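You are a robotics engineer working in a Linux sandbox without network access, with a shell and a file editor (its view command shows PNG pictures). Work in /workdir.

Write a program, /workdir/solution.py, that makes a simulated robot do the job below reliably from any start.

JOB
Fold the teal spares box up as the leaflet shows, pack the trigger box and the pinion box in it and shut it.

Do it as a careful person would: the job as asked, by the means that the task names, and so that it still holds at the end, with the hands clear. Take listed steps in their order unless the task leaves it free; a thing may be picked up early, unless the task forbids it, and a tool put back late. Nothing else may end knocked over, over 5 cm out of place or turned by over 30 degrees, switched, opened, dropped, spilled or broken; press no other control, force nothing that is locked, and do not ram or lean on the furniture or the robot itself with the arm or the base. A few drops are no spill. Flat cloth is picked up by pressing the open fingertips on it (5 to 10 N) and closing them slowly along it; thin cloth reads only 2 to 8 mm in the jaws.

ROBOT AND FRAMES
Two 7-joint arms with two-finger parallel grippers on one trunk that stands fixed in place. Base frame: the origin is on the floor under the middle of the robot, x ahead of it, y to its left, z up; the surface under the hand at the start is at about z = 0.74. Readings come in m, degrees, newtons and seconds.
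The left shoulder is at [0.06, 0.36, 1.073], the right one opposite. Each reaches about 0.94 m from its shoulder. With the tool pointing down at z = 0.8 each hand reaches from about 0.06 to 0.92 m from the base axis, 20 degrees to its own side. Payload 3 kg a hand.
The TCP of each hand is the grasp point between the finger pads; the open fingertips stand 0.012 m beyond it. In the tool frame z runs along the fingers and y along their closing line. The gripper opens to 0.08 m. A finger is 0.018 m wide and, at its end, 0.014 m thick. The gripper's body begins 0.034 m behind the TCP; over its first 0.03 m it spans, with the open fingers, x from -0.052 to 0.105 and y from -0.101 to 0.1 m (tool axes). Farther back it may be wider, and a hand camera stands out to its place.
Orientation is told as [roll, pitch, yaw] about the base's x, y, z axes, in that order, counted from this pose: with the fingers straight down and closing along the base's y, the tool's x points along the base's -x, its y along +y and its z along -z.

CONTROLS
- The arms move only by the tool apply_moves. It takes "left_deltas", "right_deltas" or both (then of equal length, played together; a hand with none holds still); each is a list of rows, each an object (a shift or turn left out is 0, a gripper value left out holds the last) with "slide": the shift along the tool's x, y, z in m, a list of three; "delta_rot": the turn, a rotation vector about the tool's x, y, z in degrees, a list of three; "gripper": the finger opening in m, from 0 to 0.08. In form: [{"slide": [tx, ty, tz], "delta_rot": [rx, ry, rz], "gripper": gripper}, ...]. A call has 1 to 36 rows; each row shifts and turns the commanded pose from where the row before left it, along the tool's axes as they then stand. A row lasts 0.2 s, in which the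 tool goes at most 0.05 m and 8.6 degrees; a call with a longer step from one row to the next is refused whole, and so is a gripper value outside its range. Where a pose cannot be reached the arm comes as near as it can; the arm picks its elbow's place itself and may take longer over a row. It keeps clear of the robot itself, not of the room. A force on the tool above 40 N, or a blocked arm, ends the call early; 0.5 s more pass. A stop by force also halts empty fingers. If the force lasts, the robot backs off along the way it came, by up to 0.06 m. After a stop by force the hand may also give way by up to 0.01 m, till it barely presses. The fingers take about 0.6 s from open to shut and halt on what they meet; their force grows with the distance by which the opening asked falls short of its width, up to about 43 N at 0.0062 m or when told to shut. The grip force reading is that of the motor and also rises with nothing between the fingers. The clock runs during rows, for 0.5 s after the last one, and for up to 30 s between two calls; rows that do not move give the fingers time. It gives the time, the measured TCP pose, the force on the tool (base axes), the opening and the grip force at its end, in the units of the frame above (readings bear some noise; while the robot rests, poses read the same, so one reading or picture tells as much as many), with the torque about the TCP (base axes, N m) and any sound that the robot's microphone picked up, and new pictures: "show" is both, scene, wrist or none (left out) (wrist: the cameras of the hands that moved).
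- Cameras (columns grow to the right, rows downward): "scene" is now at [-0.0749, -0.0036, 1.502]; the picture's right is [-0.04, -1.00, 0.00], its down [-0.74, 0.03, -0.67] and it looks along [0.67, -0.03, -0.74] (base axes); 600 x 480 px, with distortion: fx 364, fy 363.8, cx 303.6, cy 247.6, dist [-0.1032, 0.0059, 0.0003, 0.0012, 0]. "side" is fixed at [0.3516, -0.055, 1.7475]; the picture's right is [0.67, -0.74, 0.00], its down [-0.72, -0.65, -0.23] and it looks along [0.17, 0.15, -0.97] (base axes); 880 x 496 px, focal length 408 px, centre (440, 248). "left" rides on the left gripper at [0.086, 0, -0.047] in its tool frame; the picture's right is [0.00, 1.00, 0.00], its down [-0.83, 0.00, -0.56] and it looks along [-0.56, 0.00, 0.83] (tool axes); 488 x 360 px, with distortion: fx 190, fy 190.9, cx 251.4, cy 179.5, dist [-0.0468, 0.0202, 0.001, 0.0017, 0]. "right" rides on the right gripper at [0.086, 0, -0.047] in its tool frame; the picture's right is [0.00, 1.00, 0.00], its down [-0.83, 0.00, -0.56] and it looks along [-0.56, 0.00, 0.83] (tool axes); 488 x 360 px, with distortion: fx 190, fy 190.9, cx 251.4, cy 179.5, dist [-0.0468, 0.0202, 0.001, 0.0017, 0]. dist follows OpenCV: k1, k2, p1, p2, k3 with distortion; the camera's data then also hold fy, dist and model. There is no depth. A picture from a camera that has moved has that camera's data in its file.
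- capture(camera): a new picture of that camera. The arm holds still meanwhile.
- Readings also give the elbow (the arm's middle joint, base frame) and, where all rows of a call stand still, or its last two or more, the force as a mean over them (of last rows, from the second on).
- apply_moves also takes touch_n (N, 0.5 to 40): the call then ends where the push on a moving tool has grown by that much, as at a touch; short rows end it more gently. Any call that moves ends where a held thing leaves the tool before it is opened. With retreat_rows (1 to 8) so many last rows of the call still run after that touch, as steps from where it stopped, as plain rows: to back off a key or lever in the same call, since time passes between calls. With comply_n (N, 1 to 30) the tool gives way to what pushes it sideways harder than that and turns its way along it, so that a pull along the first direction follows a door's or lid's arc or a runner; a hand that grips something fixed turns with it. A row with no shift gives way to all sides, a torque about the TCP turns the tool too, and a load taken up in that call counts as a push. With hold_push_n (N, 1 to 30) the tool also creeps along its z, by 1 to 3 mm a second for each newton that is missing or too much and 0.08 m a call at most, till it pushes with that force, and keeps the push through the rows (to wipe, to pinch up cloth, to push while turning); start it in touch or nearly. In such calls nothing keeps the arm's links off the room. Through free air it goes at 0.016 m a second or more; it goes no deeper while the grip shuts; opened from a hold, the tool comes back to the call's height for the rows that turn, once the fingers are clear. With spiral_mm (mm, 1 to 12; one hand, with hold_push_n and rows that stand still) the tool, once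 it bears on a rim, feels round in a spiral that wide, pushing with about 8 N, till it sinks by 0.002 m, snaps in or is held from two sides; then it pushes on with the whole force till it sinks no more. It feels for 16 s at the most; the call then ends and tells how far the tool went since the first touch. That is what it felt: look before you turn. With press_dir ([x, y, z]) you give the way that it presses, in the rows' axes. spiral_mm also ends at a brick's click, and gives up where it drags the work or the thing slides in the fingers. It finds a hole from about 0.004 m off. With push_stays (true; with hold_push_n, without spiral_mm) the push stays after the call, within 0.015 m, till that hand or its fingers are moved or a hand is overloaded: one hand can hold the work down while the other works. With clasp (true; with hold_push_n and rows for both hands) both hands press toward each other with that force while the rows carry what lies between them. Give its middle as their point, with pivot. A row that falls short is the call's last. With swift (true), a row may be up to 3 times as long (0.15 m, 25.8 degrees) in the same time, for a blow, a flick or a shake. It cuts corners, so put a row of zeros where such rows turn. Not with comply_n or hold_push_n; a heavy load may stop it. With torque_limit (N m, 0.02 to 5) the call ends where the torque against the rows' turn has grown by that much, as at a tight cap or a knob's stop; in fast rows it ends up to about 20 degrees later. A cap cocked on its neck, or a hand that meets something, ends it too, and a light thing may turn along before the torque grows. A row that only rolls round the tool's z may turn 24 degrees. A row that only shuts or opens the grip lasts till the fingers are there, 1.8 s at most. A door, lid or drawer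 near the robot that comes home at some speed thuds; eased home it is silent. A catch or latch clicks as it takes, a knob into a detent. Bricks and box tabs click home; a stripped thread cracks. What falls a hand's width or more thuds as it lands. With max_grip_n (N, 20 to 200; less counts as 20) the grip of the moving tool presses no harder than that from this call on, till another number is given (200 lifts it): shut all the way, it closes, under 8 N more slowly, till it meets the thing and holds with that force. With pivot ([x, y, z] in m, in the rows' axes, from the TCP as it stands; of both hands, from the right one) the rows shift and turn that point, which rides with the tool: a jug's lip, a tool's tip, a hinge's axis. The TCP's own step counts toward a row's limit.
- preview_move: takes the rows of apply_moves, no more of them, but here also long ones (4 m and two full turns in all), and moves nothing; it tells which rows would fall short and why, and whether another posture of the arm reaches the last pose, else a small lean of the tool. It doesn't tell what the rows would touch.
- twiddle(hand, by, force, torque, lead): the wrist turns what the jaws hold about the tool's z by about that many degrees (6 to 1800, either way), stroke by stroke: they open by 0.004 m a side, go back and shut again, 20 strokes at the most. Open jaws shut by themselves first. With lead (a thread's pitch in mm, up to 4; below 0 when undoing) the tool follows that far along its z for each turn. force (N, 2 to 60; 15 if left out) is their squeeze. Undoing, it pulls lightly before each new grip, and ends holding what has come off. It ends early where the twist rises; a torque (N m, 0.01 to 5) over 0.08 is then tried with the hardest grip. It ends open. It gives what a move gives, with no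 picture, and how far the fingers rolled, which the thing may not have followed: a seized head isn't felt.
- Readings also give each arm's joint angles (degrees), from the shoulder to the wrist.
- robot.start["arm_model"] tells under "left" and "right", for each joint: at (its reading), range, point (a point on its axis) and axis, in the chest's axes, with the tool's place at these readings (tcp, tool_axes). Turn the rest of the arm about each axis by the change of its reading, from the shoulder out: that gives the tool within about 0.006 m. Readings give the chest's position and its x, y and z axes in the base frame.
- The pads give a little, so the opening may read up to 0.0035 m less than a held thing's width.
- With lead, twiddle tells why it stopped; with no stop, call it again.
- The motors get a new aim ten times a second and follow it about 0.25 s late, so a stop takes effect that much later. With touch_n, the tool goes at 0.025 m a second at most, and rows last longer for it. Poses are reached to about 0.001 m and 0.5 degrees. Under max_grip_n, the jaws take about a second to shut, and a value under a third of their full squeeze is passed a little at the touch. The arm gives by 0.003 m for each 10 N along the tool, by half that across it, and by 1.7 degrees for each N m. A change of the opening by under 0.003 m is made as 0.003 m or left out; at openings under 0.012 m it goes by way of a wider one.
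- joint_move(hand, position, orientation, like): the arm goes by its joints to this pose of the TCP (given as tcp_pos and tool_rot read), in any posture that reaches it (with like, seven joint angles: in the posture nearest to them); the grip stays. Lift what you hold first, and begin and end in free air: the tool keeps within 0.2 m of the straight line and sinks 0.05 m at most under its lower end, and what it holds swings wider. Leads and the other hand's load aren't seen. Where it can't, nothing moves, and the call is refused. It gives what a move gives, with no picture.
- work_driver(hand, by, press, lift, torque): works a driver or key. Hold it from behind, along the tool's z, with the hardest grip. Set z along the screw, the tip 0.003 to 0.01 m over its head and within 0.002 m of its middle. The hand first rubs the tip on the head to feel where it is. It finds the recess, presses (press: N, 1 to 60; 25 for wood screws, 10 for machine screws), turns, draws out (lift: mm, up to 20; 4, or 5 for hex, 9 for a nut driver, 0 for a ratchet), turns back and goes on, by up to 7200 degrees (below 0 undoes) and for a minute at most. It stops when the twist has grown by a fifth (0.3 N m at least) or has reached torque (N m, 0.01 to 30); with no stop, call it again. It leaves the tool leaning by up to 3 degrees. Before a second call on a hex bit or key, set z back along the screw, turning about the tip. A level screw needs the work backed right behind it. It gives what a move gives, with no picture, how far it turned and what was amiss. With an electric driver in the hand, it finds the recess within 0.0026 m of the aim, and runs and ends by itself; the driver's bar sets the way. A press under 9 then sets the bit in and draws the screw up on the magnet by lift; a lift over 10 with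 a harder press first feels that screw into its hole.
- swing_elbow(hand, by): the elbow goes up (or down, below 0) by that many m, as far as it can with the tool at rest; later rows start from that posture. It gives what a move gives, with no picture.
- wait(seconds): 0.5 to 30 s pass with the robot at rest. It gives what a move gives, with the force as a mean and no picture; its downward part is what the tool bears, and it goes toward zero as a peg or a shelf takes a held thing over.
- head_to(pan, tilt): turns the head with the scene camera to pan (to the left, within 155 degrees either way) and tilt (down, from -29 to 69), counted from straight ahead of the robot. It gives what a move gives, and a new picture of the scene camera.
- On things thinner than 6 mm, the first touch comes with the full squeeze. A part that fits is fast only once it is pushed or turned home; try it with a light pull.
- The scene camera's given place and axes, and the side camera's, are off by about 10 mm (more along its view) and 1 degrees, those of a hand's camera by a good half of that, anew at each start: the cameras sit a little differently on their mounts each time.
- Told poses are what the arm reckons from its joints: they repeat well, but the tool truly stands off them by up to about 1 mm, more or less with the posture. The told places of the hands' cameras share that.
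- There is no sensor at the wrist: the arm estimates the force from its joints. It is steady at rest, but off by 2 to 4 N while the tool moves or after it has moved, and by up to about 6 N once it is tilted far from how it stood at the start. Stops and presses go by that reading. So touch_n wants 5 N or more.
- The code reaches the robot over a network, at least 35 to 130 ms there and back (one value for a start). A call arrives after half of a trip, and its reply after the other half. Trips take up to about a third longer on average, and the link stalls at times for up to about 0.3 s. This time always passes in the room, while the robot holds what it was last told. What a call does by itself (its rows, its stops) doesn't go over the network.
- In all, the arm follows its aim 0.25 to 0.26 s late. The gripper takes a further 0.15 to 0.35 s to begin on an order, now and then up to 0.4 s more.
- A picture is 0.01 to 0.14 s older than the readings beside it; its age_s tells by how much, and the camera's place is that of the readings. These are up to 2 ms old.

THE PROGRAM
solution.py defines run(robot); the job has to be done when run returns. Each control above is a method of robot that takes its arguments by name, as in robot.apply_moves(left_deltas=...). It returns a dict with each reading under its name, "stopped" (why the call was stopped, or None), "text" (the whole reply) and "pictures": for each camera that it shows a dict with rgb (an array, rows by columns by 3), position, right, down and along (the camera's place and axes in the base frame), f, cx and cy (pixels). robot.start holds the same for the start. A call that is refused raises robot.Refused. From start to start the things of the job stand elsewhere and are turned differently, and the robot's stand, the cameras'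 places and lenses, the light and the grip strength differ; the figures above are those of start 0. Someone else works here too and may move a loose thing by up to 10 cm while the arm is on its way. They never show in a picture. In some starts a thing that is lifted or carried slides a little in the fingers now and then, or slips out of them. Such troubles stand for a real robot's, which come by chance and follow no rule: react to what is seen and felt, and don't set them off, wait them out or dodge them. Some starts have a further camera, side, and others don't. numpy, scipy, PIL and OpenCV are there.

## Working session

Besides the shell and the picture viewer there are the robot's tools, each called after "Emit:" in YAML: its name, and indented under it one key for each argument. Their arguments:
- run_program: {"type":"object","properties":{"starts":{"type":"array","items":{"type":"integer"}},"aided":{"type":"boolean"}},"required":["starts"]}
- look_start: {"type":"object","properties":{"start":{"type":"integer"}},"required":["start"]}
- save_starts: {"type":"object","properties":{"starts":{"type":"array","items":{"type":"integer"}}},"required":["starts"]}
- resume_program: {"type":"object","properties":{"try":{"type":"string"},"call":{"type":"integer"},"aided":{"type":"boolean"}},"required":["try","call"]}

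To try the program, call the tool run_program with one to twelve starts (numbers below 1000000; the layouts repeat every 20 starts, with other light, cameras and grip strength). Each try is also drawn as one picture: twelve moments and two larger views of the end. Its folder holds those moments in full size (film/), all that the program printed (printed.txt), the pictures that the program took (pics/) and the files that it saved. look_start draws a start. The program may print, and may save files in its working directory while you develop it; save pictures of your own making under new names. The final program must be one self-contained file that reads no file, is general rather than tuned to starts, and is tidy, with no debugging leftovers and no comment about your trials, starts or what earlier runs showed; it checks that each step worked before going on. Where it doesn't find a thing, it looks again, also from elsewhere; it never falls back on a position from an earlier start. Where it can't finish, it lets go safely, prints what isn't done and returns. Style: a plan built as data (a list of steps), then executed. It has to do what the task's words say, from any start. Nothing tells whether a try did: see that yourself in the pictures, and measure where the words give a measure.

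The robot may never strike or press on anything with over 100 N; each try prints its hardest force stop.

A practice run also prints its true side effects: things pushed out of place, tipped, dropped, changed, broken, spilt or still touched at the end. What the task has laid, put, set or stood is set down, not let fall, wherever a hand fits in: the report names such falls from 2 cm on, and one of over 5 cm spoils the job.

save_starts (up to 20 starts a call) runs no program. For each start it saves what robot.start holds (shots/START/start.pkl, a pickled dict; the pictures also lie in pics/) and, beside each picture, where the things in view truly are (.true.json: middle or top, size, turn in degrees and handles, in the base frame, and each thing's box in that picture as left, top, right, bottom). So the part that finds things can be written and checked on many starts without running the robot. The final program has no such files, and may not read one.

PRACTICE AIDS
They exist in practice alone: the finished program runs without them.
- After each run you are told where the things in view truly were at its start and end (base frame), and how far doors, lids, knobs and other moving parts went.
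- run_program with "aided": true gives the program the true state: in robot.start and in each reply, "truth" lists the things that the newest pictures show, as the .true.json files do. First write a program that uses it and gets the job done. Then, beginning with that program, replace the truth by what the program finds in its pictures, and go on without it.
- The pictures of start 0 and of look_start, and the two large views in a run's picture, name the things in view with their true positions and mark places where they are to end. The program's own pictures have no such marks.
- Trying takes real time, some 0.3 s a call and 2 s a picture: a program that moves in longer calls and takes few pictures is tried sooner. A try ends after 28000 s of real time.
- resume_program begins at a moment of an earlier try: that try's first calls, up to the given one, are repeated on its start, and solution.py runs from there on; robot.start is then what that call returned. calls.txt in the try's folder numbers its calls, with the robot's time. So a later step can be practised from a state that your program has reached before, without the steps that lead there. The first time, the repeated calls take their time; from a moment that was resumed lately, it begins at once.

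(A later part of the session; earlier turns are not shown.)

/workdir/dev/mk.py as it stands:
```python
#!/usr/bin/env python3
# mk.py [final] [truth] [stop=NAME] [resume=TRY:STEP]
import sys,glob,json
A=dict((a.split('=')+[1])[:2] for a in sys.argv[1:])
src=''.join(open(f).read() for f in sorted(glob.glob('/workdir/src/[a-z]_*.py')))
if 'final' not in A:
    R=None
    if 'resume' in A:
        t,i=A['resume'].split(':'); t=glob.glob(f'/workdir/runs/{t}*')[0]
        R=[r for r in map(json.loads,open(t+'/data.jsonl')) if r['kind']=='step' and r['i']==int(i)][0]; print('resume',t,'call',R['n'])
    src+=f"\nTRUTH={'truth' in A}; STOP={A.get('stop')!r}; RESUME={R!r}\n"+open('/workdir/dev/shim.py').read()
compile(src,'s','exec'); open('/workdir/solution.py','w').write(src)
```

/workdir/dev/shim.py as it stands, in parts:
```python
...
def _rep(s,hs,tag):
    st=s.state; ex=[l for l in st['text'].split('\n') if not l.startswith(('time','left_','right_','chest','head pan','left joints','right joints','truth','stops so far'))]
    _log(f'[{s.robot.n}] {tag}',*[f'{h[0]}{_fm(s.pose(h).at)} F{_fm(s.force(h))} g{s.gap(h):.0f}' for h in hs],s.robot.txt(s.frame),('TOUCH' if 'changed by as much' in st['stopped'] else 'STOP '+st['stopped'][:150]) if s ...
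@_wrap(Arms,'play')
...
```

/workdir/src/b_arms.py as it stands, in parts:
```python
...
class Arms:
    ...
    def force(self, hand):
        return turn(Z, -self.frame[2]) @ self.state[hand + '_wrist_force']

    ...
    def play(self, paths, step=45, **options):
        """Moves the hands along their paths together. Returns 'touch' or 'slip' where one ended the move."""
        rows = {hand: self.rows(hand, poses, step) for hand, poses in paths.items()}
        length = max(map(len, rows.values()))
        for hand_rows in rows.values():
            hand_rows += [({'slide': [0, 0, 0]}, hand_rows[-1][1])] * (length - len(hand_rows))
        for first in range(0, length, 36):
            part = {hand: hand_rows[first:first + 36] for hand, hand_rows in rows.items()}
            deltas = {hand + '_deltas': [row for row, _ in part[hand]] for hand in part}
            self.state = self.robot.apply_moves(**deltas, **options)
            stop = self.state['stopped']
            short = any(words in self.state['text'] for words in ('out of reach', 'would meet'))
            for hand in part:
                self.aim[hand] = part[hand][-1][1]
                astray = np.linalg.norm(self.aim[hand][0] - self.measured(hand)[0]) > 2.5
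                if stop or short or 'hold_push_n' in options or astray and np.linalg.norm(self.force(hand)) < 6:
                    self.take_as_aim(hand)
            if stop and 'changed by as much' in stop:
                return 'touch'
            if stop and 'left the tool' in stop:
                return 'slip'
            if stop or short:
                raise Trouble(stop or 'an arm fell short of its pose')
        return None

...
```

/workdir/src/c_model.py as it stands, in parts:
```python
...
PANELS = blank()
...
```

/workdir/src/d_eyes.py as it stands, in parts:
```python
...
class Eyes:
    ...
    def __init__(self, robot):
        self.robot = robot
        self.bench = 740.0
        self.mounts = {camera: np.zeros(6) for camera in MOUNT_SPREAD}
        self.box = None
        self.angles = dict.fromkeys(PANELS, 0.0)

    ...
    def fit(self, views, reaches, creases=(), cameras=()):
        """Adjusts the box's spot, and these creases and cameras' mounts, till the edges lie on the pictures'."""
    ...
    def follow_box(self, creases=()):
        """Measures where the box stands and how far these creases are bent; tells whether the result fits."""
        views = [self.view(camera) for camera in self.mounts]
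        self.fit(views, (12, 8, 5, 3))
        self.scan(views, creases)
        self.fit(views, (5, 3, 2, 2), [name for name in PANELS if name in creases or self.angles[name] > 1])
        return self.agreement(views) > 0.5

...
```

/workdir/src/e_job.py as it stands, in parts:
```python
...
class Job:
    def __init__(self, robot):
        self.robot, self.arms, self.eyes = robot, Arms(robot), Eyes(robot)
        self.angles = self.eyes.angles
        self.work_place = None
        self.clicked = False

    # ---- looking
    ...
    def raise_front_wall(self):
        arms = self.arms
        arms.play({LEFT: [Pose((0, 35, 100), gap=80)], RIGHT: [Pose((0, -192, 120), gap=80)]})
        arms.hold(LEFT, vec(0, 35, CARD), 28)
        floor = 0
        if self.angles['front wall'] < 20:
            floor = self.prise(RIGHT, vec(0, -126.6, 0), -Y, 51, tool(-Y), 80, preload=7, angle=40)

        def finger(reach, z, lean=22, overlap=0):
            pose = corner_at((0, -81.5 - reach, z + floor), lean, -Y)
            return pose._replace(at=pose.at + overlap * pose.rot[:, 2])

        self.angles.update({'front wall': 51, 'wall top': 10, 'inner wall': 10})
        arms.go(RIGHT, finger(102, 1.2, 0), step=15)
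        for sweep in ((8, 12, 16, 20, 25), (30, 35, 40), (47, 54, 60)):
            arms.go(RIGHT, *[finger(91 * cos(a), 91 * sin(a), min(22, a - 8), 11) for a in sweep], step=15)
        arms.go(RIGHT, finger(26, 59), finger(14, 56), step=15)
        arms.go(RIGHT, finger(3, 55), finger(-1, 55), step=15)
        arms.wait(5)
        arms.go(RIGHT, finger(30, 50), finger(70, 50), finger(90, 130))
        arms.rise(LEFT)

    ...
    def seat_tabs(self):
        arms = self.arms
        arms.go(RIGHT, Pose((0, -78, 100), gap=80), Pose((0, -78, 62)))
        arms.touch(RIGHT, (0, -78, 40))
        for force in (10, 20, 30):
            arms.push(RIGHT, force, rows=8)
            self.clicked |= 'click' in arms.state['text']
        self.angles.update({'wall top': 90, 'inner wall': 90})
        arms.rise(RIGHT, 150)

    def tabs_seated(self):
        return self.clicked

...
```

Emit:
run_program:
  starts: [14]
  aided: true

```text
start 14: the program ran to its end; ended at 435 s after 252 calls; force stops 1, the hardest at 40 N; side effects: none; picture: runs/061_start14/film.png
truly, at the start (base frame, m): teal spares box middle [0.518, 0.091, 0.741], turned 9.0 degrees; trigger box middle [0.633, -0.313, 0.754], turned -109.0 degrees; teal spares box inside top [0.518, 0.093, 0.743], turned 9.0 degrees; pinion box middle [0.617, -0.157, 0.756], turned -104.0 degrees; teal spares box back wall middle [0.502, 0.194, 0.741], turned to -0.0 degrees (shut 90.0, open 0.0); teal spares box left side middle [0.406, 0.073, 0.741], turned to 0.0 degrees (shut 90.0, open 0.0); teal spares box left back ear middle [0.389, 0.175, 0.741], turned to 0.0 degrees (shut 90.0, open 0.0); teal spares box right side middle [0.631, 0.109, 0.741], turned to 0.0 degrees (shut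 90.0, open 0.0); teal spares box right back ear middle [0.614, 0.212, 0.741], turned to 0.0 degrees (shut 90.0, open 0.0); teal spares box lid middle [0.486, 0.292, 0.741], turned to 0.0 degrees (shut 90.0, open 0.0); teal spares box front wall middle [0.535, -0.012, 0.741], turned to -0.0 degrees (shut 90.0, open 0.0); teal spares box wall top middle [0.539, -0.037, 0.741], turned to -0.0 degrees (shut 90.0, open 0.0); teal spares box left lid wing middle [0.382, 0.278, 0.741], turned to 0.0 degrees (shut 90.0, open 0.0); teal spares box left front ear middle [0.423, -0.033, 0.741], turned to -0.0 degrees (shut 90.0, open 0.0); teal spares box right lid wing middle [0.588, 0.311, 0.741], turned to 0.0 degrees (shut 90.0, open 0.0); teal spares box right front ear middle [0.648, 0.004, 0.741], turned to -0.0 degrees (shut 90.0, open 0.0)
truly, at the end (base frame, m): teal spares box middle [0.514, 0.076, 0.742], turned 9.0 degrees; trigger box middle [0.633, -0.313, 0.754], turned -109.0 degrees; teal spares box inside top [0.514, 0.077, 0.743], turned 9.0 degrees; pinion box middle [0.617, -0.157, 0.756], turned -104.0 degrees; teal spares box lid flap middle [0.468, 0.37, 0.742], turned to 0.0 degrees (shut 90.0, open 0.0); teal spares box lid middle [0.483, 0.277, 0.741], turned to 0.0 degrees (shut 90.0, open 0.0); teal spares box left lid wing middle [0.379, 0.263, 0.742], turned to 0.0 degrees (shut 90.0, open 0.0); teal spares box right lid wing middle [0.585, 0.296, 0.742], turned to 0.0 degrees (shut 90.0, open 0.0); red gasket middle [0.606, -0.591, 0.751], turned -81.0 degrees; teal spares box back wall middle [0.498, 0.179, 0.742], turned to -0.0 degrees (shut 90.0, open 0.0); teal spares box left back ear middle [0.436, 0.145, 0.764], turned to 84.9 degrees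 (shut 90.0, open 0.0); teal spares box right back ear middle [0.567, 0.167, 0.764], turned to 80.6 degrees (shut 90.0, open 0.0)
truly, parts that move: teal spares box back wall turns from 90 (shut) to 0 (open) degrees: -0 at the start, -0.6 to 0.2 on the way, -0 at the end; teal spares box left side turns from 90 (shut) to 0 (open) degrees: 0 at the start, 0 to 150.3 on the way, 90 at the end; teal spares box left back ear turns from 90 (shut) to 0 (open) degrees: 0 at the start, -43.6 to 146 on the way, 84.9 at the end; teal spares box right side turns from 90 (shut) to 0 (open) degrees: 0 at the start, 0 to 146.6 on the way, 89.7 at the end; teal spares box right back ear turns from 90 (shut) to 0 (open) degrees: 0 at the start, -27.9 to 141.4 on the way, 80.6 at the end; teal spares box lid turns from 90 (shut) to 0 (open) degrees: 0 at the start, -0.2 to 0.6 on the way, 0 at the end; teal spares box front wall turns from 90 (shut) to 0 (open) degrees: -0 at the start, -0.1 to 91.3 on the way, 89.3 at the end; teal spares box wall top turns from 90 (shut) to 0 (open) degrees: -0 at the start, -0 to 97.3 on the way, 91.1 at the end
fold the far side: stopped in row 4 (right hand): the force on the tool passed its limit at 40 N (the readings are from after the stop); the commanded pose is now the measured one
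Could not seat its tabs: the result does not look right
Not done: seat its tabs, raise the back wall, lay the lid back, fold the far wing, fold the near wing, fold the flap, stand the lid up, pack the trigger box, pack the pinion box, shut the lid, press the lid level
```

```bash
cd /workdir; r=$(ls -d runs/* | tail -1); cat $r/sum.txt | cut -c1-220
```

```text
0 @0 find the blank
1 @3 feel the height of the bench
2 @7 calibrate the cameras
cal True err (-0.4 -0.9 0.3) bench 740.1 (0.96 0.96 0.96 0.97 0.93 0.96 0.97 0.98 0.94)
3 @26 make room
  look True 0.91 err (-1.1 -0.7 -0.2)
4 @47 fold the far side
!! fold the far side: stopped in row 4 (right hand): the force on the tool passed its limit at 40 N (the readings are from after the stop); the commanded pose is now the measured one
  look True 0.92 err (-0.7 -0.9 -0.0) FS-0/0
  look True 0.88 err (-1.1 -0.7 0.2) FS87/86 FFE0/-13 FBE0/-13
5 @91 fold the near side
  look True 0.83 err (-0.5 -0.6 0.1) NS87/89 NFE0/-21 NBE0/-21
6 @114 fold the front ears
  look True 0.88 err (-0.9 -0.7 -0.0) FFE83/83 NFE83/84
7 @136 fold the back ears
  look True 0.92 err (-1.0 -0.6 0.0) FBE81/81 NBE83/85
8 @158 raise the front wall
  look True 0.88 err (-0.8 -0.4 -0.0) FW49/49 WT12/3 IW2/12
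9 @182 roll the inner wall over
  look True 0.91 err (-0.0 -0.5 0.4) NFE85/90 FW89/90 WT64/76 IW97/102
10 @213 seat its tabs
  look True 0.91 err (-0.4 -0.2 0.1) WT69/91
  look True 0.91 err (-0.4 -0.2 0.1) WT67/91
  look True 0.91 err (-0.4 -0.1 0.1) WT66/91
!! Could not seat its tabs: the result does not look right
!! Not done: seat its tabs, raise the back wall, lay the lid back, fold the far wing, fold the near wing, fold the flap, stand the lid up, pack the trigger box, pack the pinion box, shut the lid, press the lid level
```

```bash
cd /workdir; r=runs/061_start14; grep -n -A12 '## 4 @' $r/log.txt | cut -c1-200; grep -A50 '## 9 @' $r/log.txt | sed -E 's/ (FS|NS|FBE|NBE|FFE|NFE)-?[0-9]+//g' | cut -c1-170; grep -c . $r/calls.txt; grep -i click -r $r/log.txt | head
```

```text
39:## 4 @47 fold the far side
40-[48] T fold_far:837 l(60 200 200) F(-2 1 2) g80 b(-0 0 -0) t0  
41-[49] T fold_far:838 r(-60 -150 200) F(-1 -0 1) g80 b(-0 0 -0) t0  
42-[50] fold_far:839 l(155 -0 151) F(-2 0 1) g80 r(-60 -0 150) F(-0 1 -1) g80 b(-0 0 -0) t0  
43-[51] fold_far:840 r(-36 0 60) F(-1 1 1) g80 b(-0 0 -0) t0  
44-[52] fold_far:841 r(-36 0 16) F(-0 2 1) g80 b(-0 0 -0) t0  
45-[53] fold_far:841 r(-35 -1 6) F(-1 2 2) g80 b(-0 0 -0) t0  TOUCH
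46-[54] fold_far:841 r(-35 -1 6) F(1 -4 28) g80 b(-0 0 -0) t0  
47-[55] prise:791 l(150 -0 6) F(-2 0 1) g80 b(-0 0 -0) t0  
48-[56] prise:792 l(150 -0 0) F(-2 1 2) g80 b(-0 0 -0) t0  TOUCH
49-[57] prise:793 l(145 1 2) F(-0 -1 1) g80 b(-0 0 -0) t0 FS1 TOUCH
50-[58] prise:797 l(144 1 1) F(-1 -0 1) g80 b(-3 1 -0) t0  STOP stopped in row 4 (right hand): the force on the tool passed its limit at 40 N (the readings are from after the stop); the commanded pose
51-## !! fold the far side: stopped in row 4 (right hand): the force on the tool passed its limit at 40 N (the readings are from after the stop); the commanded pose is now the measured one
## 9 @182 roll the inner wall over
[183] roll_inner_wall:929 l(0 60 100) F(-2 -1 1) g80 b(-0 0 -0) t0 FW49 WT3 IW12 
[184] roll_inner_wall:930 l(-0 59 12) F(-2 0 1) g80 b(-0 0 -0) t0 FW49 WT3 IW12 
[185] roll_inner_wall:930 l(0 60 3) F(-1 -0 1) g80 b(-0 0 -0) t0 FW49 WT3 IW12 TOUCH
[186] roll_inner_wall:930 l(0 60 3) F(-5 6 27) g80 b(-0 0 -0) t0 FW49 WT3 IW12 
[187] roll_inner_wall:931 r(-1 -179 60) F(-2 0 1) g40 b(0 -0 -0) t0 FW49 WT3 IW12 
[188] roll_inner_wall:932 r(-1 -106 73) F(-0 -2 1) g40 b(0 -0 -0) t0 FW88 WT5 IW14 
[189] roll_inner_wall:933 r(-1 -86 67) F(-1 -4 1) g39 b(0 -0 -0) t0 FW91 WT16 IW26 
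[190] roll_inner_wall:934 r(-0 -69 52) F(-3 -3 4) g48 b(1 -0 -0) t0 FW91 WT44 IW26 
[191] roll_inner_wall:935 r(-1 -62 43) F(-1 -2 4) g51 b(1 -0 -0) t0 FW91 WT56 IW29 
[192] roll_inner_wall:937 l(-0 108 52) F(-1 -1 -0) g80 b(0 1 -0) t0 FW91 WT59 IW26 
[193] roll_inner_wall:939 r(-1 -61 34) F(-2 -0 4) g49 b(0 -0 -0) t0 FW91 WT71 IW32 
[194] roll_inner_wall:939 r(-1 -63 26) F(-2 -0 4) g44 b(-0 -1 -0) t0 FW90 WT89 IW30 
[195] roll_inner_wall:939 r(-1 -67 20) F(-3 -1 6) g37 b(0 -1 0) t0 FW88 WT97 IW37 
[196] roll_inner_wall:939 r(-0 -69 16) F(-2 2 1) g30 b(0 0 0) t0 FW88 WT97 IW50 STOP stopped in row 2 (right hand): the held thing left the tool; the commanded pose is no
[197] roll_inner_wall:940 l(-1 108 12) F(-3 -0 -0) g80 b(0 0 -0) t0 FW88 WT97 IW50 
[198] roll_inner_wall:940 l(-1 108 3) F(-2 0 1) g80 b(0 0 0) t0 FW88 WT97 IW50 TOUCH
[199] roll_inner_wall:940 l(-1 108 3) F(-6 6 29) g80 b(0 0 0) t0 FW88 WT97 IW50 
[200] roll_inner_wall:943 r(-1 -72 17) F(-4 0 1) g24 b(0 0 0) t0 FW88 WT97 IW56 
[201] roll_inner_wall:943 r(-1 -74 17) F(-3 4 3) g20 b(0 0 0) t0 FW89 WT93 IW66 
[202] roll_inner_wall:946 r(-1 -78 18) F(-1 14 2) g16 b(1 -2 -0) t0 FW88 WT80 IW87 
[203] roll_inner_wall:946 r(-2 -83 18) F(-1 23 1) g10 b(0 -5 -0) t0 FW90 WT70 IW109 LID1 
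[204] roll_inner_wall:948 l(-0 107 48) F(-1 -0 -1) g80 b(2 -13 -0) t0 FW90 WT71 IW109 BW-1 
[205] roll_inner_wall:948 l(-1 108 60) F(-1 -0 -0) g80 b(2 -13 -0) t0 FW90 WT71 IW109 BW-1 
[206] roll_inner_wall:949 r(0 -92 18) F(-1 1 1) g40 b(2 -14 -0) t0 FW90 WT76 IW103 
[207] roll_inner_wall:950 r(0 -92 149) F(-2 2 1) g40 b(2 -14 -0) t0 FW90 WT76 IW102 
[208] roll_inner_wall:951 l(-0 180 150) F(-2 -0 -2) g80 b(2 -14 -0) t0 FW90 WT76 IW102 
[209] T inspect:742 r(1 -130 170) F(-3 1 1) g40 b(2 -14 0) t0 FW90 WT76 IW102 
[210] T inspect:743 l(0 200 170) F(-3 -1 -1) g80 b(2 -14 -0) t0 FW90 WT76 IW102 
##   look True 0.91 err (-0.0 -0.5 0.4)/90 FW89/90 WT64/76 IW97/102
## 10 @213 seat its tabs
[214] seat_tabs:955 r(0 -78 63) F(-2 1 1) g80 b(0 0 0) t0 FW90 WT76 IW102 
[215] seat_tabs:956 r(-0 -78 49) F(-2 1 2) g80 b(0 0 0) t0 FW89 WT81 IW98 TOUCH
[216] seat_tabs:958 r(-0 -78 49) F(-3 0 10) g80 b(0 0 0) t0 FW90 WT81 IW98 
[217] seat_tabs:958 r(-0 -77 48) F(-4 1 19) g80 b(0 0 0) t0 FW90 WT88 IW91 
[218] seat_tabs:958 r(0 -76 48) F(-7 -1 32) g80 b(0 -0 0) t0 FW91 WT91 IW88 
[219] seat_tabs:961 r(0 -79 138) F(-1 2 -0) g80 b(0 -0 0) t0 FW89 WT91 IW88 
[220] seat_tabs:961 r(0 -78 150) F(-2 0 0) g80 b(0 -0 0) t0 FW89 WT91 IW88 
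[221] T inspect:742 r(-0 -130 170) F(-1 2 1) g80 b(0 -0 0) t0 FW89 WT91 IW88 
[222] T inspect:743 l(0 200 170) F(-1 0 1) g80 b(0 -0 0) t0 FW89 WT91 IW88 
##   look True 0.91 err (-0.4 -0.2 0.1) WT69/91
[226] seat_tabs:955 r(-0 -78 62) F(-1 0 1) g80 b(0 0 -0) t0 FW89 WT91 IW88 
[227] seat_tabs:956 r(-0 -78 48) F(-1 -1 1) g80 b(0 0 -0) t0 FW89 WT91 IW88 TOUCH
[228] seat_tabs:958 r(0 -78 48) F(-3 -2 10) g80 b(0 0 -0) t0 FW90 WT91 IW88 
[229] seat_tabs:958 r(0 -77 48) F(-4 -4 19) g80 b(0 0 -0) t0 FW91 WT91 IW88 
[230] seat_tabs:958 r(0 -77 48) F(-6 -4 28) g80 b(0 0 -0) t0 FW91 WT91 IW88 
[231] seat_tabs:961 r(-1 -78 137) F(-1 -0 0) g80 b(0 0 -0) t0 FW89 WT91 IW88 
[232] seat_tabs:961 r(-0 -78 150) F(-1 1 0) g80 b(0 0 -0) t0 FW89 WT91 IW88 
[233] T inspect:742 r(0 -130 170) F(-1 1 1) g80 b(0 0 0) t0 FW89 WT91 IW88 
[234] T inspect:743 l(1 200 170) F(-1 -0 1) g80 b(0 0 0) t0 FW89 WT91 IW88 
##   look True 0.91 err (-0.4 -0.2 0.1) WT67/91
252
```

```bash
cd /workdir; python3 - <<'EOF'
s=open('src/b_arms.py').read()
s=s.replace("""            stop = self.state['stopped']
""","""            self.clicks += self.state['text'].count('click')
            stop = self.state['stopped']
""").replace("""        self.bench = 740.0
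""","""        self.bench = 740.0
        self.clicks = 0
""")
open('src/b_arms.py','w').write(s)
s=open('src/e_job.py').read()
s=s.replace("            self.clicked |= 'click' in arms.state['text']\n","").replace("        self.clicked = False\n","").replace("return self.clicked","return self.arms.clicks > 0")
open('src/e_job.py','w').write(s)
s=open('src/d_eyes.py').read()
s=s.replace("""        self.fit(views, (5, 3, 2, 2), [name for name in PANELS if name in creases or self.angles[name] > 1])
""","""        bent = [name for name in PANELS if self.angles[name] > 1 and name not in ('wall top', 'inner wall')]
        self.fit(views, (5, 3, 2, 2), sorted({*creases, *bent}))
""")
open('src/d_eyes.py','w').write(s)
s=open('dev/shim.py').read()
s=s.replace("""for h in hs],s.robot""","""for h in HANDS if h in hs or np.linalg.norm(s.force(h))>9],'CLICK'*st['text'].count('click'),s.robot""")
open('dev/shim.py','w').write(s)
s=open('src/e_job.py').read()
s=s.replace("'wall top': 10, 'inner wall': 10","'wall top': 3, 'inner wall': 12")
open('src/e_job.py','w').write(s)
EOF
dev/mk.py truth
```

```text
(no output)
```

Emit:
run_program:
  starts: [2,8,17]
  aided: true

```text
start 2: the program ran to its end; ended at 160 s after 116 calls; force stops 0; side effects: none; picture: runs/062_start2/film.png
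truly, at the start (base frame, m): teal spares box middle [0.487, 0.17, 0.741], turned 28.0 degrees; trigger box middle [0.577, -0.062, 0.754], turned -75.0 degrees; teal spares box inside top [0.486, 0.171, 0.743], turned 28.0 degrees; pinion box middle [0.424, -0.129, 0.756], turned -20.0 degrees; teal spares box back wall middle [0.438, 0.262, 0.741], turned to -0.0 degrees (shut 90.0, open 0.0); teal spares box right side middle [0.588, 0.223, 0.741], turned to 0.0 degrees (shut 90.0, open 0.0); teal spares box left side middle [0.386, 0.116, 0.741], turned to 0.0 degrees (shut 90.0, open 0.0); teal spares box front wall middle [0.536, 0.078, 0.741], turned to -0.0 degrees (shut 90.0, open 0.0); teal spares box right back ear middle [0.539, 0.315, 0.741], turned to 0.0 degrees (shut 90.0, open 0.0); teal spares box left back ear middle [0.338, 0.208, 0.741], turned to 0.0 degrees (shut 90.0, open 0.0); teal spares box wall top middle [0.548, 0.055, 0.741], turned to -0.0 degrees (shut 90.0, open 0.0); teal spares box right front ear middle [0.638, 0.129, 0.741], turned to -0.0 degrees (shut 90.0, open 0.0); teal spares box lid middle [0.392, 0.349, 0.741], turned to 0.0 degrees (shut 90.0, open 0.0); teal spares box left front ear middle [0.436, 0.022, 0.741], turned to -0.0 degrees (shut 90.0, open 0.0); teal spares box inner wall middle [0.56, 0.032, 0.741], turned to 0.0 degrees (shut 90.0, open 0.0); teal spares box right lid wing middle [0.482, 0.401, 0.741], turned to 0.0 degrees (shut 90.0, open 0.0)
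truly, at the end (base frame, m): teal spares box middle [0.502, 0.097, 0.741], turned 19.0 degrees; trigger box middle [0.592, -0.186, 0.754], turned -172.0 degrees; teal spares box inside top [0.502, 0.098, 0.743], turned 19.0 degrees; pinion box middle [0.423, -0.21, 0.756], turned 8.0 degrees; teal spares box lid flap middle [0.406, 0.379, 0.741], turned to 0.0 degrees (shut 90.0, open 0.0); teal spares box right lid wing middle [0.534, 0.325, 0.742], turned to 0.1 degrees (shut 90.0, open 0.0); teal spares box lid middle [0.437, 0.289, 0.741], turned to -0.0 degrees (shut 90.0, open 0.0); red gasket middle [0.556, -0.541, 0.751], turned -81.0 degrees; teal spares box left lid wing middle [0.337, 0.258, 0.742], turned to 0.1 degrees (shut 90.0, open 0.0); teal spares box back wall middle [0.469, 0.195, 0.741], turned to -0.0 degrees (shut 90.0, open 0.0); teal spares box right back ear middle [0.577, 0.231, 0.742], turned to 0.2 degrees (shut 90.0, open 0.0); teal spares box left back ear middle [0.361, 0.158, 0.742], turned to 0.2 degrees (shut 90.0, open 0.0); teal spacer ring middle [0.709, -0.518, 0.744], turned -87.0 degrees; brass ring gear middle [0.579, -0.686, 0.745], turned -91.0 degrees; teal spares box right side middle [0.61, 0.133, 0.742], turned to 0.1 degrees (shut 90.0, open 0.0); box leaflet middle [0.795, 0.222, 0.873], turned -79.0 degrees
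truly, parts that move: teal spares box back wall turns from 90 (shut) to 0 (open) degrees: -0 at the start, -0 to -0 on the way, -0 at the end; teal spares box right side turns from 90 (shut) to 0 (open) degrees: 0 at the start, 0 to 0.1 on the way, 0.1 at the end; teal spares box left side turns from 90 (shut) to 0 (open) degrees: 0 at the start, 0 to 0.2 on the way, 0.2 at the end; teal spares box front wall turns from 90 (shut) to 0 (open) degrees: -0 at the start, -0 to 0.1 on the way, 0.1 at the end; teal spares box right back ear turns from 90 (shut) to 0 (open) degrees: 0 at the start, 0 to 0.2 on the way, 0.2 at the end; teal spares box left back ear turns from 90 (shut) to 0 (open) degrees: 0 at the start, 0 to 0.2 on the way, 0.2 at the end; teal spares box wall top turns from 90 (shut) to 0 (open) degrees: -0 at the start, -0 to 0.1 on the way, 0.1 at the end; teal spares box right front ear turns from 90 (shut) to 0 (open) degrees: -0 at the start, -0 to 0.1 on the way, 0.1 at the end
Could not make room: the result does not look right
Not done: make room, fold the far side, fold the near side, fold the front ears, fold the back ears, raise the front wall, roll the inner wall over, seat its tabs, raise the back wall, lay the lid back, fold the far wing, fold the near wing, fold the flap, stand the lid up, pack the trigger box, pack the pinion box, shut the lid, press the lid level

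start 8: the program ran to its end; ended at 142 s after 107 calls; force stops 3, the hardest at 40 N; side effects: none; picture: runs/062_start8/film.png
truly, at the start (base frame, m): teal spares box middle [0.447, 0.072, 0.741], turned -11.0 degrees; trigger box middle [0.687, -0.098, 0.754], turned -43.0 degrees; teal spares box inside top [0.448, 0.074, 0.743], turned -11.0 degrees; pinion box middle [0.533, -0.199, 0.756], turned -24.0 degrees; box leaflet middle [0.792, 0.195, 0.873], turned -66.0 degrees; teal spares box right lid wing middle [0.589, 0.255, 0.741], turned to 0.0 degrees (shut 90.0, open 0.0); teal spares box lid middle [0.486, 0.272, 0.741], turned to 0.0 degrees (shut 90.0, open 0.0); teal spares box right back ear middle [0.579, 0.152, 0.741], turned to 0.0 degrees (shut 90.0, open 0.0); teal spares box lid flap middle [0.504, 0.365, 0.741], turned to 0.0 degrees (shut 90.0, open 0.0); teal spares box right front ear middle [0.539, -0.054, 0.741], turned to -0.0 degrees (shut 90.0, open 0.0); teal spares box inner wall middle [0.417, -0.08, 0.741], turned to 0.0 degrees (shut 90.0, open 0.0); teal spares box back wall middle [0.467, 0.175, 0.741], turned to -0.0 degrees (shut 90.0, open 0.0); teal spares box wall top middle [0.422, -0.055, 0.741], turned to -0.0 degrees (shut 90.0, open 0.0); teal spares box front wall middle [0.427, -0.03, 0.741], turned to -0.0 degrees (shut 90.0, open 0.0); teal spares box left lid wing middle [0.384, 0.295, 0.741], turned to 0.0 degrees (shut 90.0, open 0.0); teal spares box right side middle [0.559, 0.051, 0.741], turned to 0.0 degrees (shut 90.0, open 0.0)
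truly, at the end (base frame, m): teal spares box middle [0.452, 0.076, 0.741], turned -10.0 degrees; trigger box middle [0.663, -0.25, 0.754], turned 13.0 degrees; teal spares box inside top [0.452, 0.077, 0.743], turned -10.0 degrees; pinion box middle [0.533, -0.199, 0.756], turned -24.0 degrees; teal spares box lid flap middle [0.503, 0.369, 0.741], turned to 0.0 degrees (shut 90.0, open 0.0); teal spares box left lid wing middle [0.385, 0.297, 0.742], turned to 0.0 degrees (shut 90.0, open 0.0); red gasket middle [0.556, -0.541, 0.751], turned -81.0 degrees; teal spares box lid middle [0.487, 0.276, 0.742], turned to -0.0 degrees (shut 90.0, open 0.0); teal spares box right lid wing middle [0.59, 0.261, 0.742], turned to 0.0 degrees (shut 90.0, open 0.0); teal spares box left back ear middle [0.358, 0.197, 0.742], turned to 0.0 degrees (shut 90.0, open 0.0); teal spares box back wall middle [0.47, 0.178, 0.742], turned to 0.0 degrees (shut 90.0, open 0.0); teal spacer ring middle [0.71, -0.517, 0.744], turned -87.0 degrees; brass ring gear middle [0.579, -0.686, 0.745], turned -91.0 degrees; teal spares box right back ear middle [0.582, 0.158, 0.742], turned to 0.1 degrees (shut 90.0, open 0.0)
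truly, parts that move: teal spares box right lid wing turns from 90 (shut) to 0 (open) degrees: 0 at the start, 0 to 0 on the way, 0 at the end; teal spares box lid turns from 90 (shut) to 0 (open) degrees: 0 at the start, 0 to 0 on the way, -0 at the end; teal spares box right back ear turns from 90 (shut) to 0 (open) degrees: 0 at the start, 0 to 0.1 on the way, 0.1 at the end; teal spares box lid flap turns from 90 (shut) to 0 (open) degrees: 0 at the start, 0 to 0 on the way, 0 at the end; teal spares box right front ear turns from 90 (shut) to 0 (open) degrees: -0 at the start, -0 to -0 on the way, 0 at the end; teal spares box inner wall turns from 90 (shut) to 0 (open) degrees: 0 at the start, 0 to 0 on the way, -0 at the end; teal spares box back wall turns from 90 (shut) to 0 (open) degrees: -0 at the start, -0 to -0 on the way, 0 at the end; teal spares box wall top turns from 90 (shut) to 0 (open) degrees: -0 at the start, -0 to -0 on the way, -0 at the end
make room: stopped in row 3 (right hand): the force on the tool passed its limit at 40 N (the readings are from after the stop); the commanded pose is now the measured one
make room: stopped in row 3 (right hand): the force on the tool passed its limit at 40 N (the readings are from after the stop); the commanded pose is now the measured one
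make room: stopped in row 2 (right hand): the force on the tool passed its limit at 40 N (the readings are from after the stop); the commanded pose is now the measured one
Could not make room: stopped in row 2 (right hand): the force on the tool passed its limit at 40 N (the readings are from after the stop); the commanded pose is now the measured one
Not done: make room, fold the far side, fold the near side, fold the front ears, fold the back ears, raise the front wall, roll the inner wall over, seat its tabs, raise the back wall, lay the lid back, fold the far wing, fold the near wing, fold the flap, stand the lid up, pack the trigger box, pack the pinion box, shut the lid, press the lid level

start 17: the program ran to its end; ended at 130 s after 101 calls; force stops 0; side effects: none; picture: runs/062_start17/film.png
truly, at the start (base frame, m): teal spares box middle [0.575, 0.183, 0.741], turned 33.0 degrees; trigger box middle [0.709, -0.16, 0.754], turned 6.0 degrees; teal spares box inside top [0.574, 0.185, 0.743], turned 33.0 degrees; pinion box middle [0.591, -0.108, 0.756], turned -32.0 degrees; teal spares box back wall middle [0.518, 0.271, 0.741], turned to -0.0 degrees (shut 90.0, open 0.0); teal spares box lid middle [0.465, 0.354, 0.741], turned to -0.0 degrees (shut 90.0, open 0.0); teal spares box right lid wing middle [0.551, 0.413, 0.741], turned to 0.0 degrees (shut 90.0, open 0.0); teal spares box right back ear middle [0.614, 0.332, 0.741], turned to 0.0 degrees (shut 90.0, open 0.0); teal spares box left lid wing middle [0.375, 0.3, 0.741], turned to 0.0 degrees (shut 90.0, open 0.0); teal spares box left back ear middle [0.423, 0.208, 0.741], turned to 0.0 degrees (shut 90.0, open 0.0); teal spares box lid flap middle [0.413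, 0.433, 0.741], turned to 0.0 degrees (shut 90.0, open 0.0); teal spares box right side middle [0.671, 0.245, 0.741], turned to 0.0 degrees (shut 90.0, open 0.0); teal spares box left side middle [0.479, 0.121, 0.741], turned to 0.0 degrees (shut 90.0, open 0.0); red gasket middle [0.706, -0.491, 0.751], turned -81.0 degrees; teal spares box front wall middle [0.631, 0.095, 0.741], turned to -0.0 degrees (shut 90.0, open 0.0); teal spares box left front ear middle [0.537, 0.032, 0.741], turned to -0.0 degrees (shut 90.0, open 0.0)
truly, at the end (base frame, m): teal spares box middle [0.6, 0.107, 0.742], turned 24.0 degrees; trigger box middle [0.709, -0.16, 0.754], turned 6.0 degrees; teal spares box inside top [0.6, 0.109, 0.743], turned 24.0 degrees; pinion box middle [0.602, -0.19, 0.756], turned 7.0 degrees; teal spares box lid flap middle [0.48, 0.38, 0.742], turned to 0.0 degrees (shut 90.0, open 0.0); teal spares box lid middle [0.518, 0.293, 0.741], turned to 0.0 degrees (shut 90.0, open 0.0); teal spares box left lid wing middle [0.422, 0.254, 0.742], turned to 0.0 degrees (shut 90.0, open 0.0); teal spares box right lid wing middle [0.613, 0.338, 0.742], turned to 0.0 degrees (shut 90.0, open 0.0); teal spares box back wall middle [0.558, 0.203, 0.742], turned to -0.0 degrees (shut 90.0, open 0.0); teal spares box left back ear middle [0.454, 0.156, 0.742], turned to 0.0 degrees (shut 90.0, open 0.0); red gasket middle [0.706, -0.491, 0.751], turned -81.0 degrees; teal spares box right back ear middle [0.663, 0.248, 0.742], turned to 0.3 degrees (shut 90.0, open 0.0)
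truly, parts that move: teal spares box back wall turns from 90 (shut) to 0 (open) degrees: -0 at the start, -0 to -0 on the way, -0 at the end; teal spares box lid turns from 90 (shut) to 0 (open) degrees: -0 at the start, -0 to -0 on the way, 0 at the end; teal spares box right lid wing turns from 90 (shut) to 0 (open) degrees: 0 at the start, 0 to 0 on the way, 0 at the end; teal spares box right back ear turns from 90 (shut) to 0 (open) degrees: 0 at the start, 0 to 0.3 on the way, 0.3 at the end; teal spares box left lid wing turns from 90 (shut) to 0 (open) degrees: 0 at the start, 0 to 0 on the way, 0 at the end; teal spares box left back ear turns from 90 (shut) to 0 (open) degrees: 0 at the start, 0 to 0 on the way, 0 at the end; teal spares box lid flap turns from 90 (shut) to 0 (open) degrees: 0 at the start, 0 to 0 on the way, 0 at the end; teal spares box right side turns from 90 (shut) to 0 (open) degrees: 0 at the start, 0 to 0.1 on the way, 0.1 at the end
Could not make room: the result does not look right
Not done: make room, fold the far side, fold the near side, fold the front ears, fold the back ears, raise the front wall, roll the inner wall over, seat its tabs, raise the back wall, lay the lid back, fold the far wing, fold the near wing, fold the flap, stand the lid up, pack the trigger box, pack the pinion box, shut the lid, press the lid level
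```

```bash
cd /workdir; for r in $(ls -d runs/* | tail -3); do echo $r; cat $r/sum.txt | cut -c1-180; done
```

```text
runs/062_start17
0 @0 find the blank
1 @3 feel the height of the bench
2 @7 calibrate the cameras
cal True err (-0.8 -1.1 0.1) bench 740.9 (0.94 0.93 0.96 0.96 0.89 0.95 0.94 0.95 0.92)
3 @26 make room
  look True 0.92 err (-0.6 -1.2 0.1)
  look True 0.89 err (-0.2 -1.7 -0.1)
  look True 0.93 err (0.1 -1.6 -0.0)
!! Could not make room: the result does not look right
!! Not done: make room, fold the far side, fold the near side, fold the front ears, fold the back ears, raise the front wall, roll the inner wall over, seat its tabs, raise the bac
runs/062_start2
0 @0 find the blank
1 @3 feel the height of the bench
2 @7 calibrate the cameras
cal True err (-0.6 -1.2 0.1) bench 740.3 (0.96 0.95 0.97 0.96 0.93 0.96 0.97 0.98 0.94)
3 @26 make room
  look True 0.94 err (-0.5 -1.1 0.3)
  item pinion box scene ('(3.4 -2.4 -2.9)', (50, 40, 32)) (423 -210 8)
  look True 0.94 err (-0.1 -1.7 0.2)
  item pinion box scene ('(3.4 -2.3 -3.0)', (50, 40, 32)) (423 -210 8)
  look True 0.94 err (-0.6 -1.3 -0.1)
  item pinion box scene ('(3.3 -2.3 -3.7)', (50, 40, 32)) (423 -210 8)
!! Could not make room: the result does not look right
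!! Not done: make room, fold the far side, fold the near side, fold the front ears, fold the back ears, raise the front wall, roll the inner wall over, seat its tabs, raise the bac
runs/062_start8
0 @0 find the blank
1 @3 feel the height of the bench
2 @7 calibrate the cameras
cal True err (-0.6 0.0 0.1) bench 740.4 (0.93 0.95 0.93 0.95 0.94 0.96 0.96 0.95 0.93)
3 @26 make room
!! make room: stopped in row 3 (right hand): the force on the tool passed its limit at 40 N (the readings are from after the stop); the commanded pose is now the measured one
  look True 0.92 err (-0.5 0.2 0.6)
  item trigger box scene None (663 -250 13)
  item trigger box scene ('(3.9 -1.1 0.3)', (75, 45, 28)) (663 -250 13)
!! make room: stopped in row 3 (right hand): the force on the tool passed its limit at 40 N (the readings are from after the stop); the commanded pose is now the measured one
  look True 0.91 err (-0.5 0.2 -0.0)
  item trigger box scene None (663 -250 13)
  item trigger box scene ('(3.9 -1.0 0.3)', (75, 45, 28)) (663 -250 13)
!! make room: stopped in row 2 (right hand): the force on the tool passed its limit at 40 N (the readings are from after the stop); the commanded pose is now the measured one
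  look True 0.91 err (-1.0 0.3 0.2)
  item trigger box scene None (663 -250 13)
!! Could not make room: stopped in row 2 (right hand): the force on the tool passed its limit at 40 N (the readings are from after the stop); the commanded pose is now the measured
!! Not done: make room, fold the far side, fold the near side, fold the front ears, fold the back ears, raise the front wall, roll the inner wall over, seat its tabs, raise the bac
```

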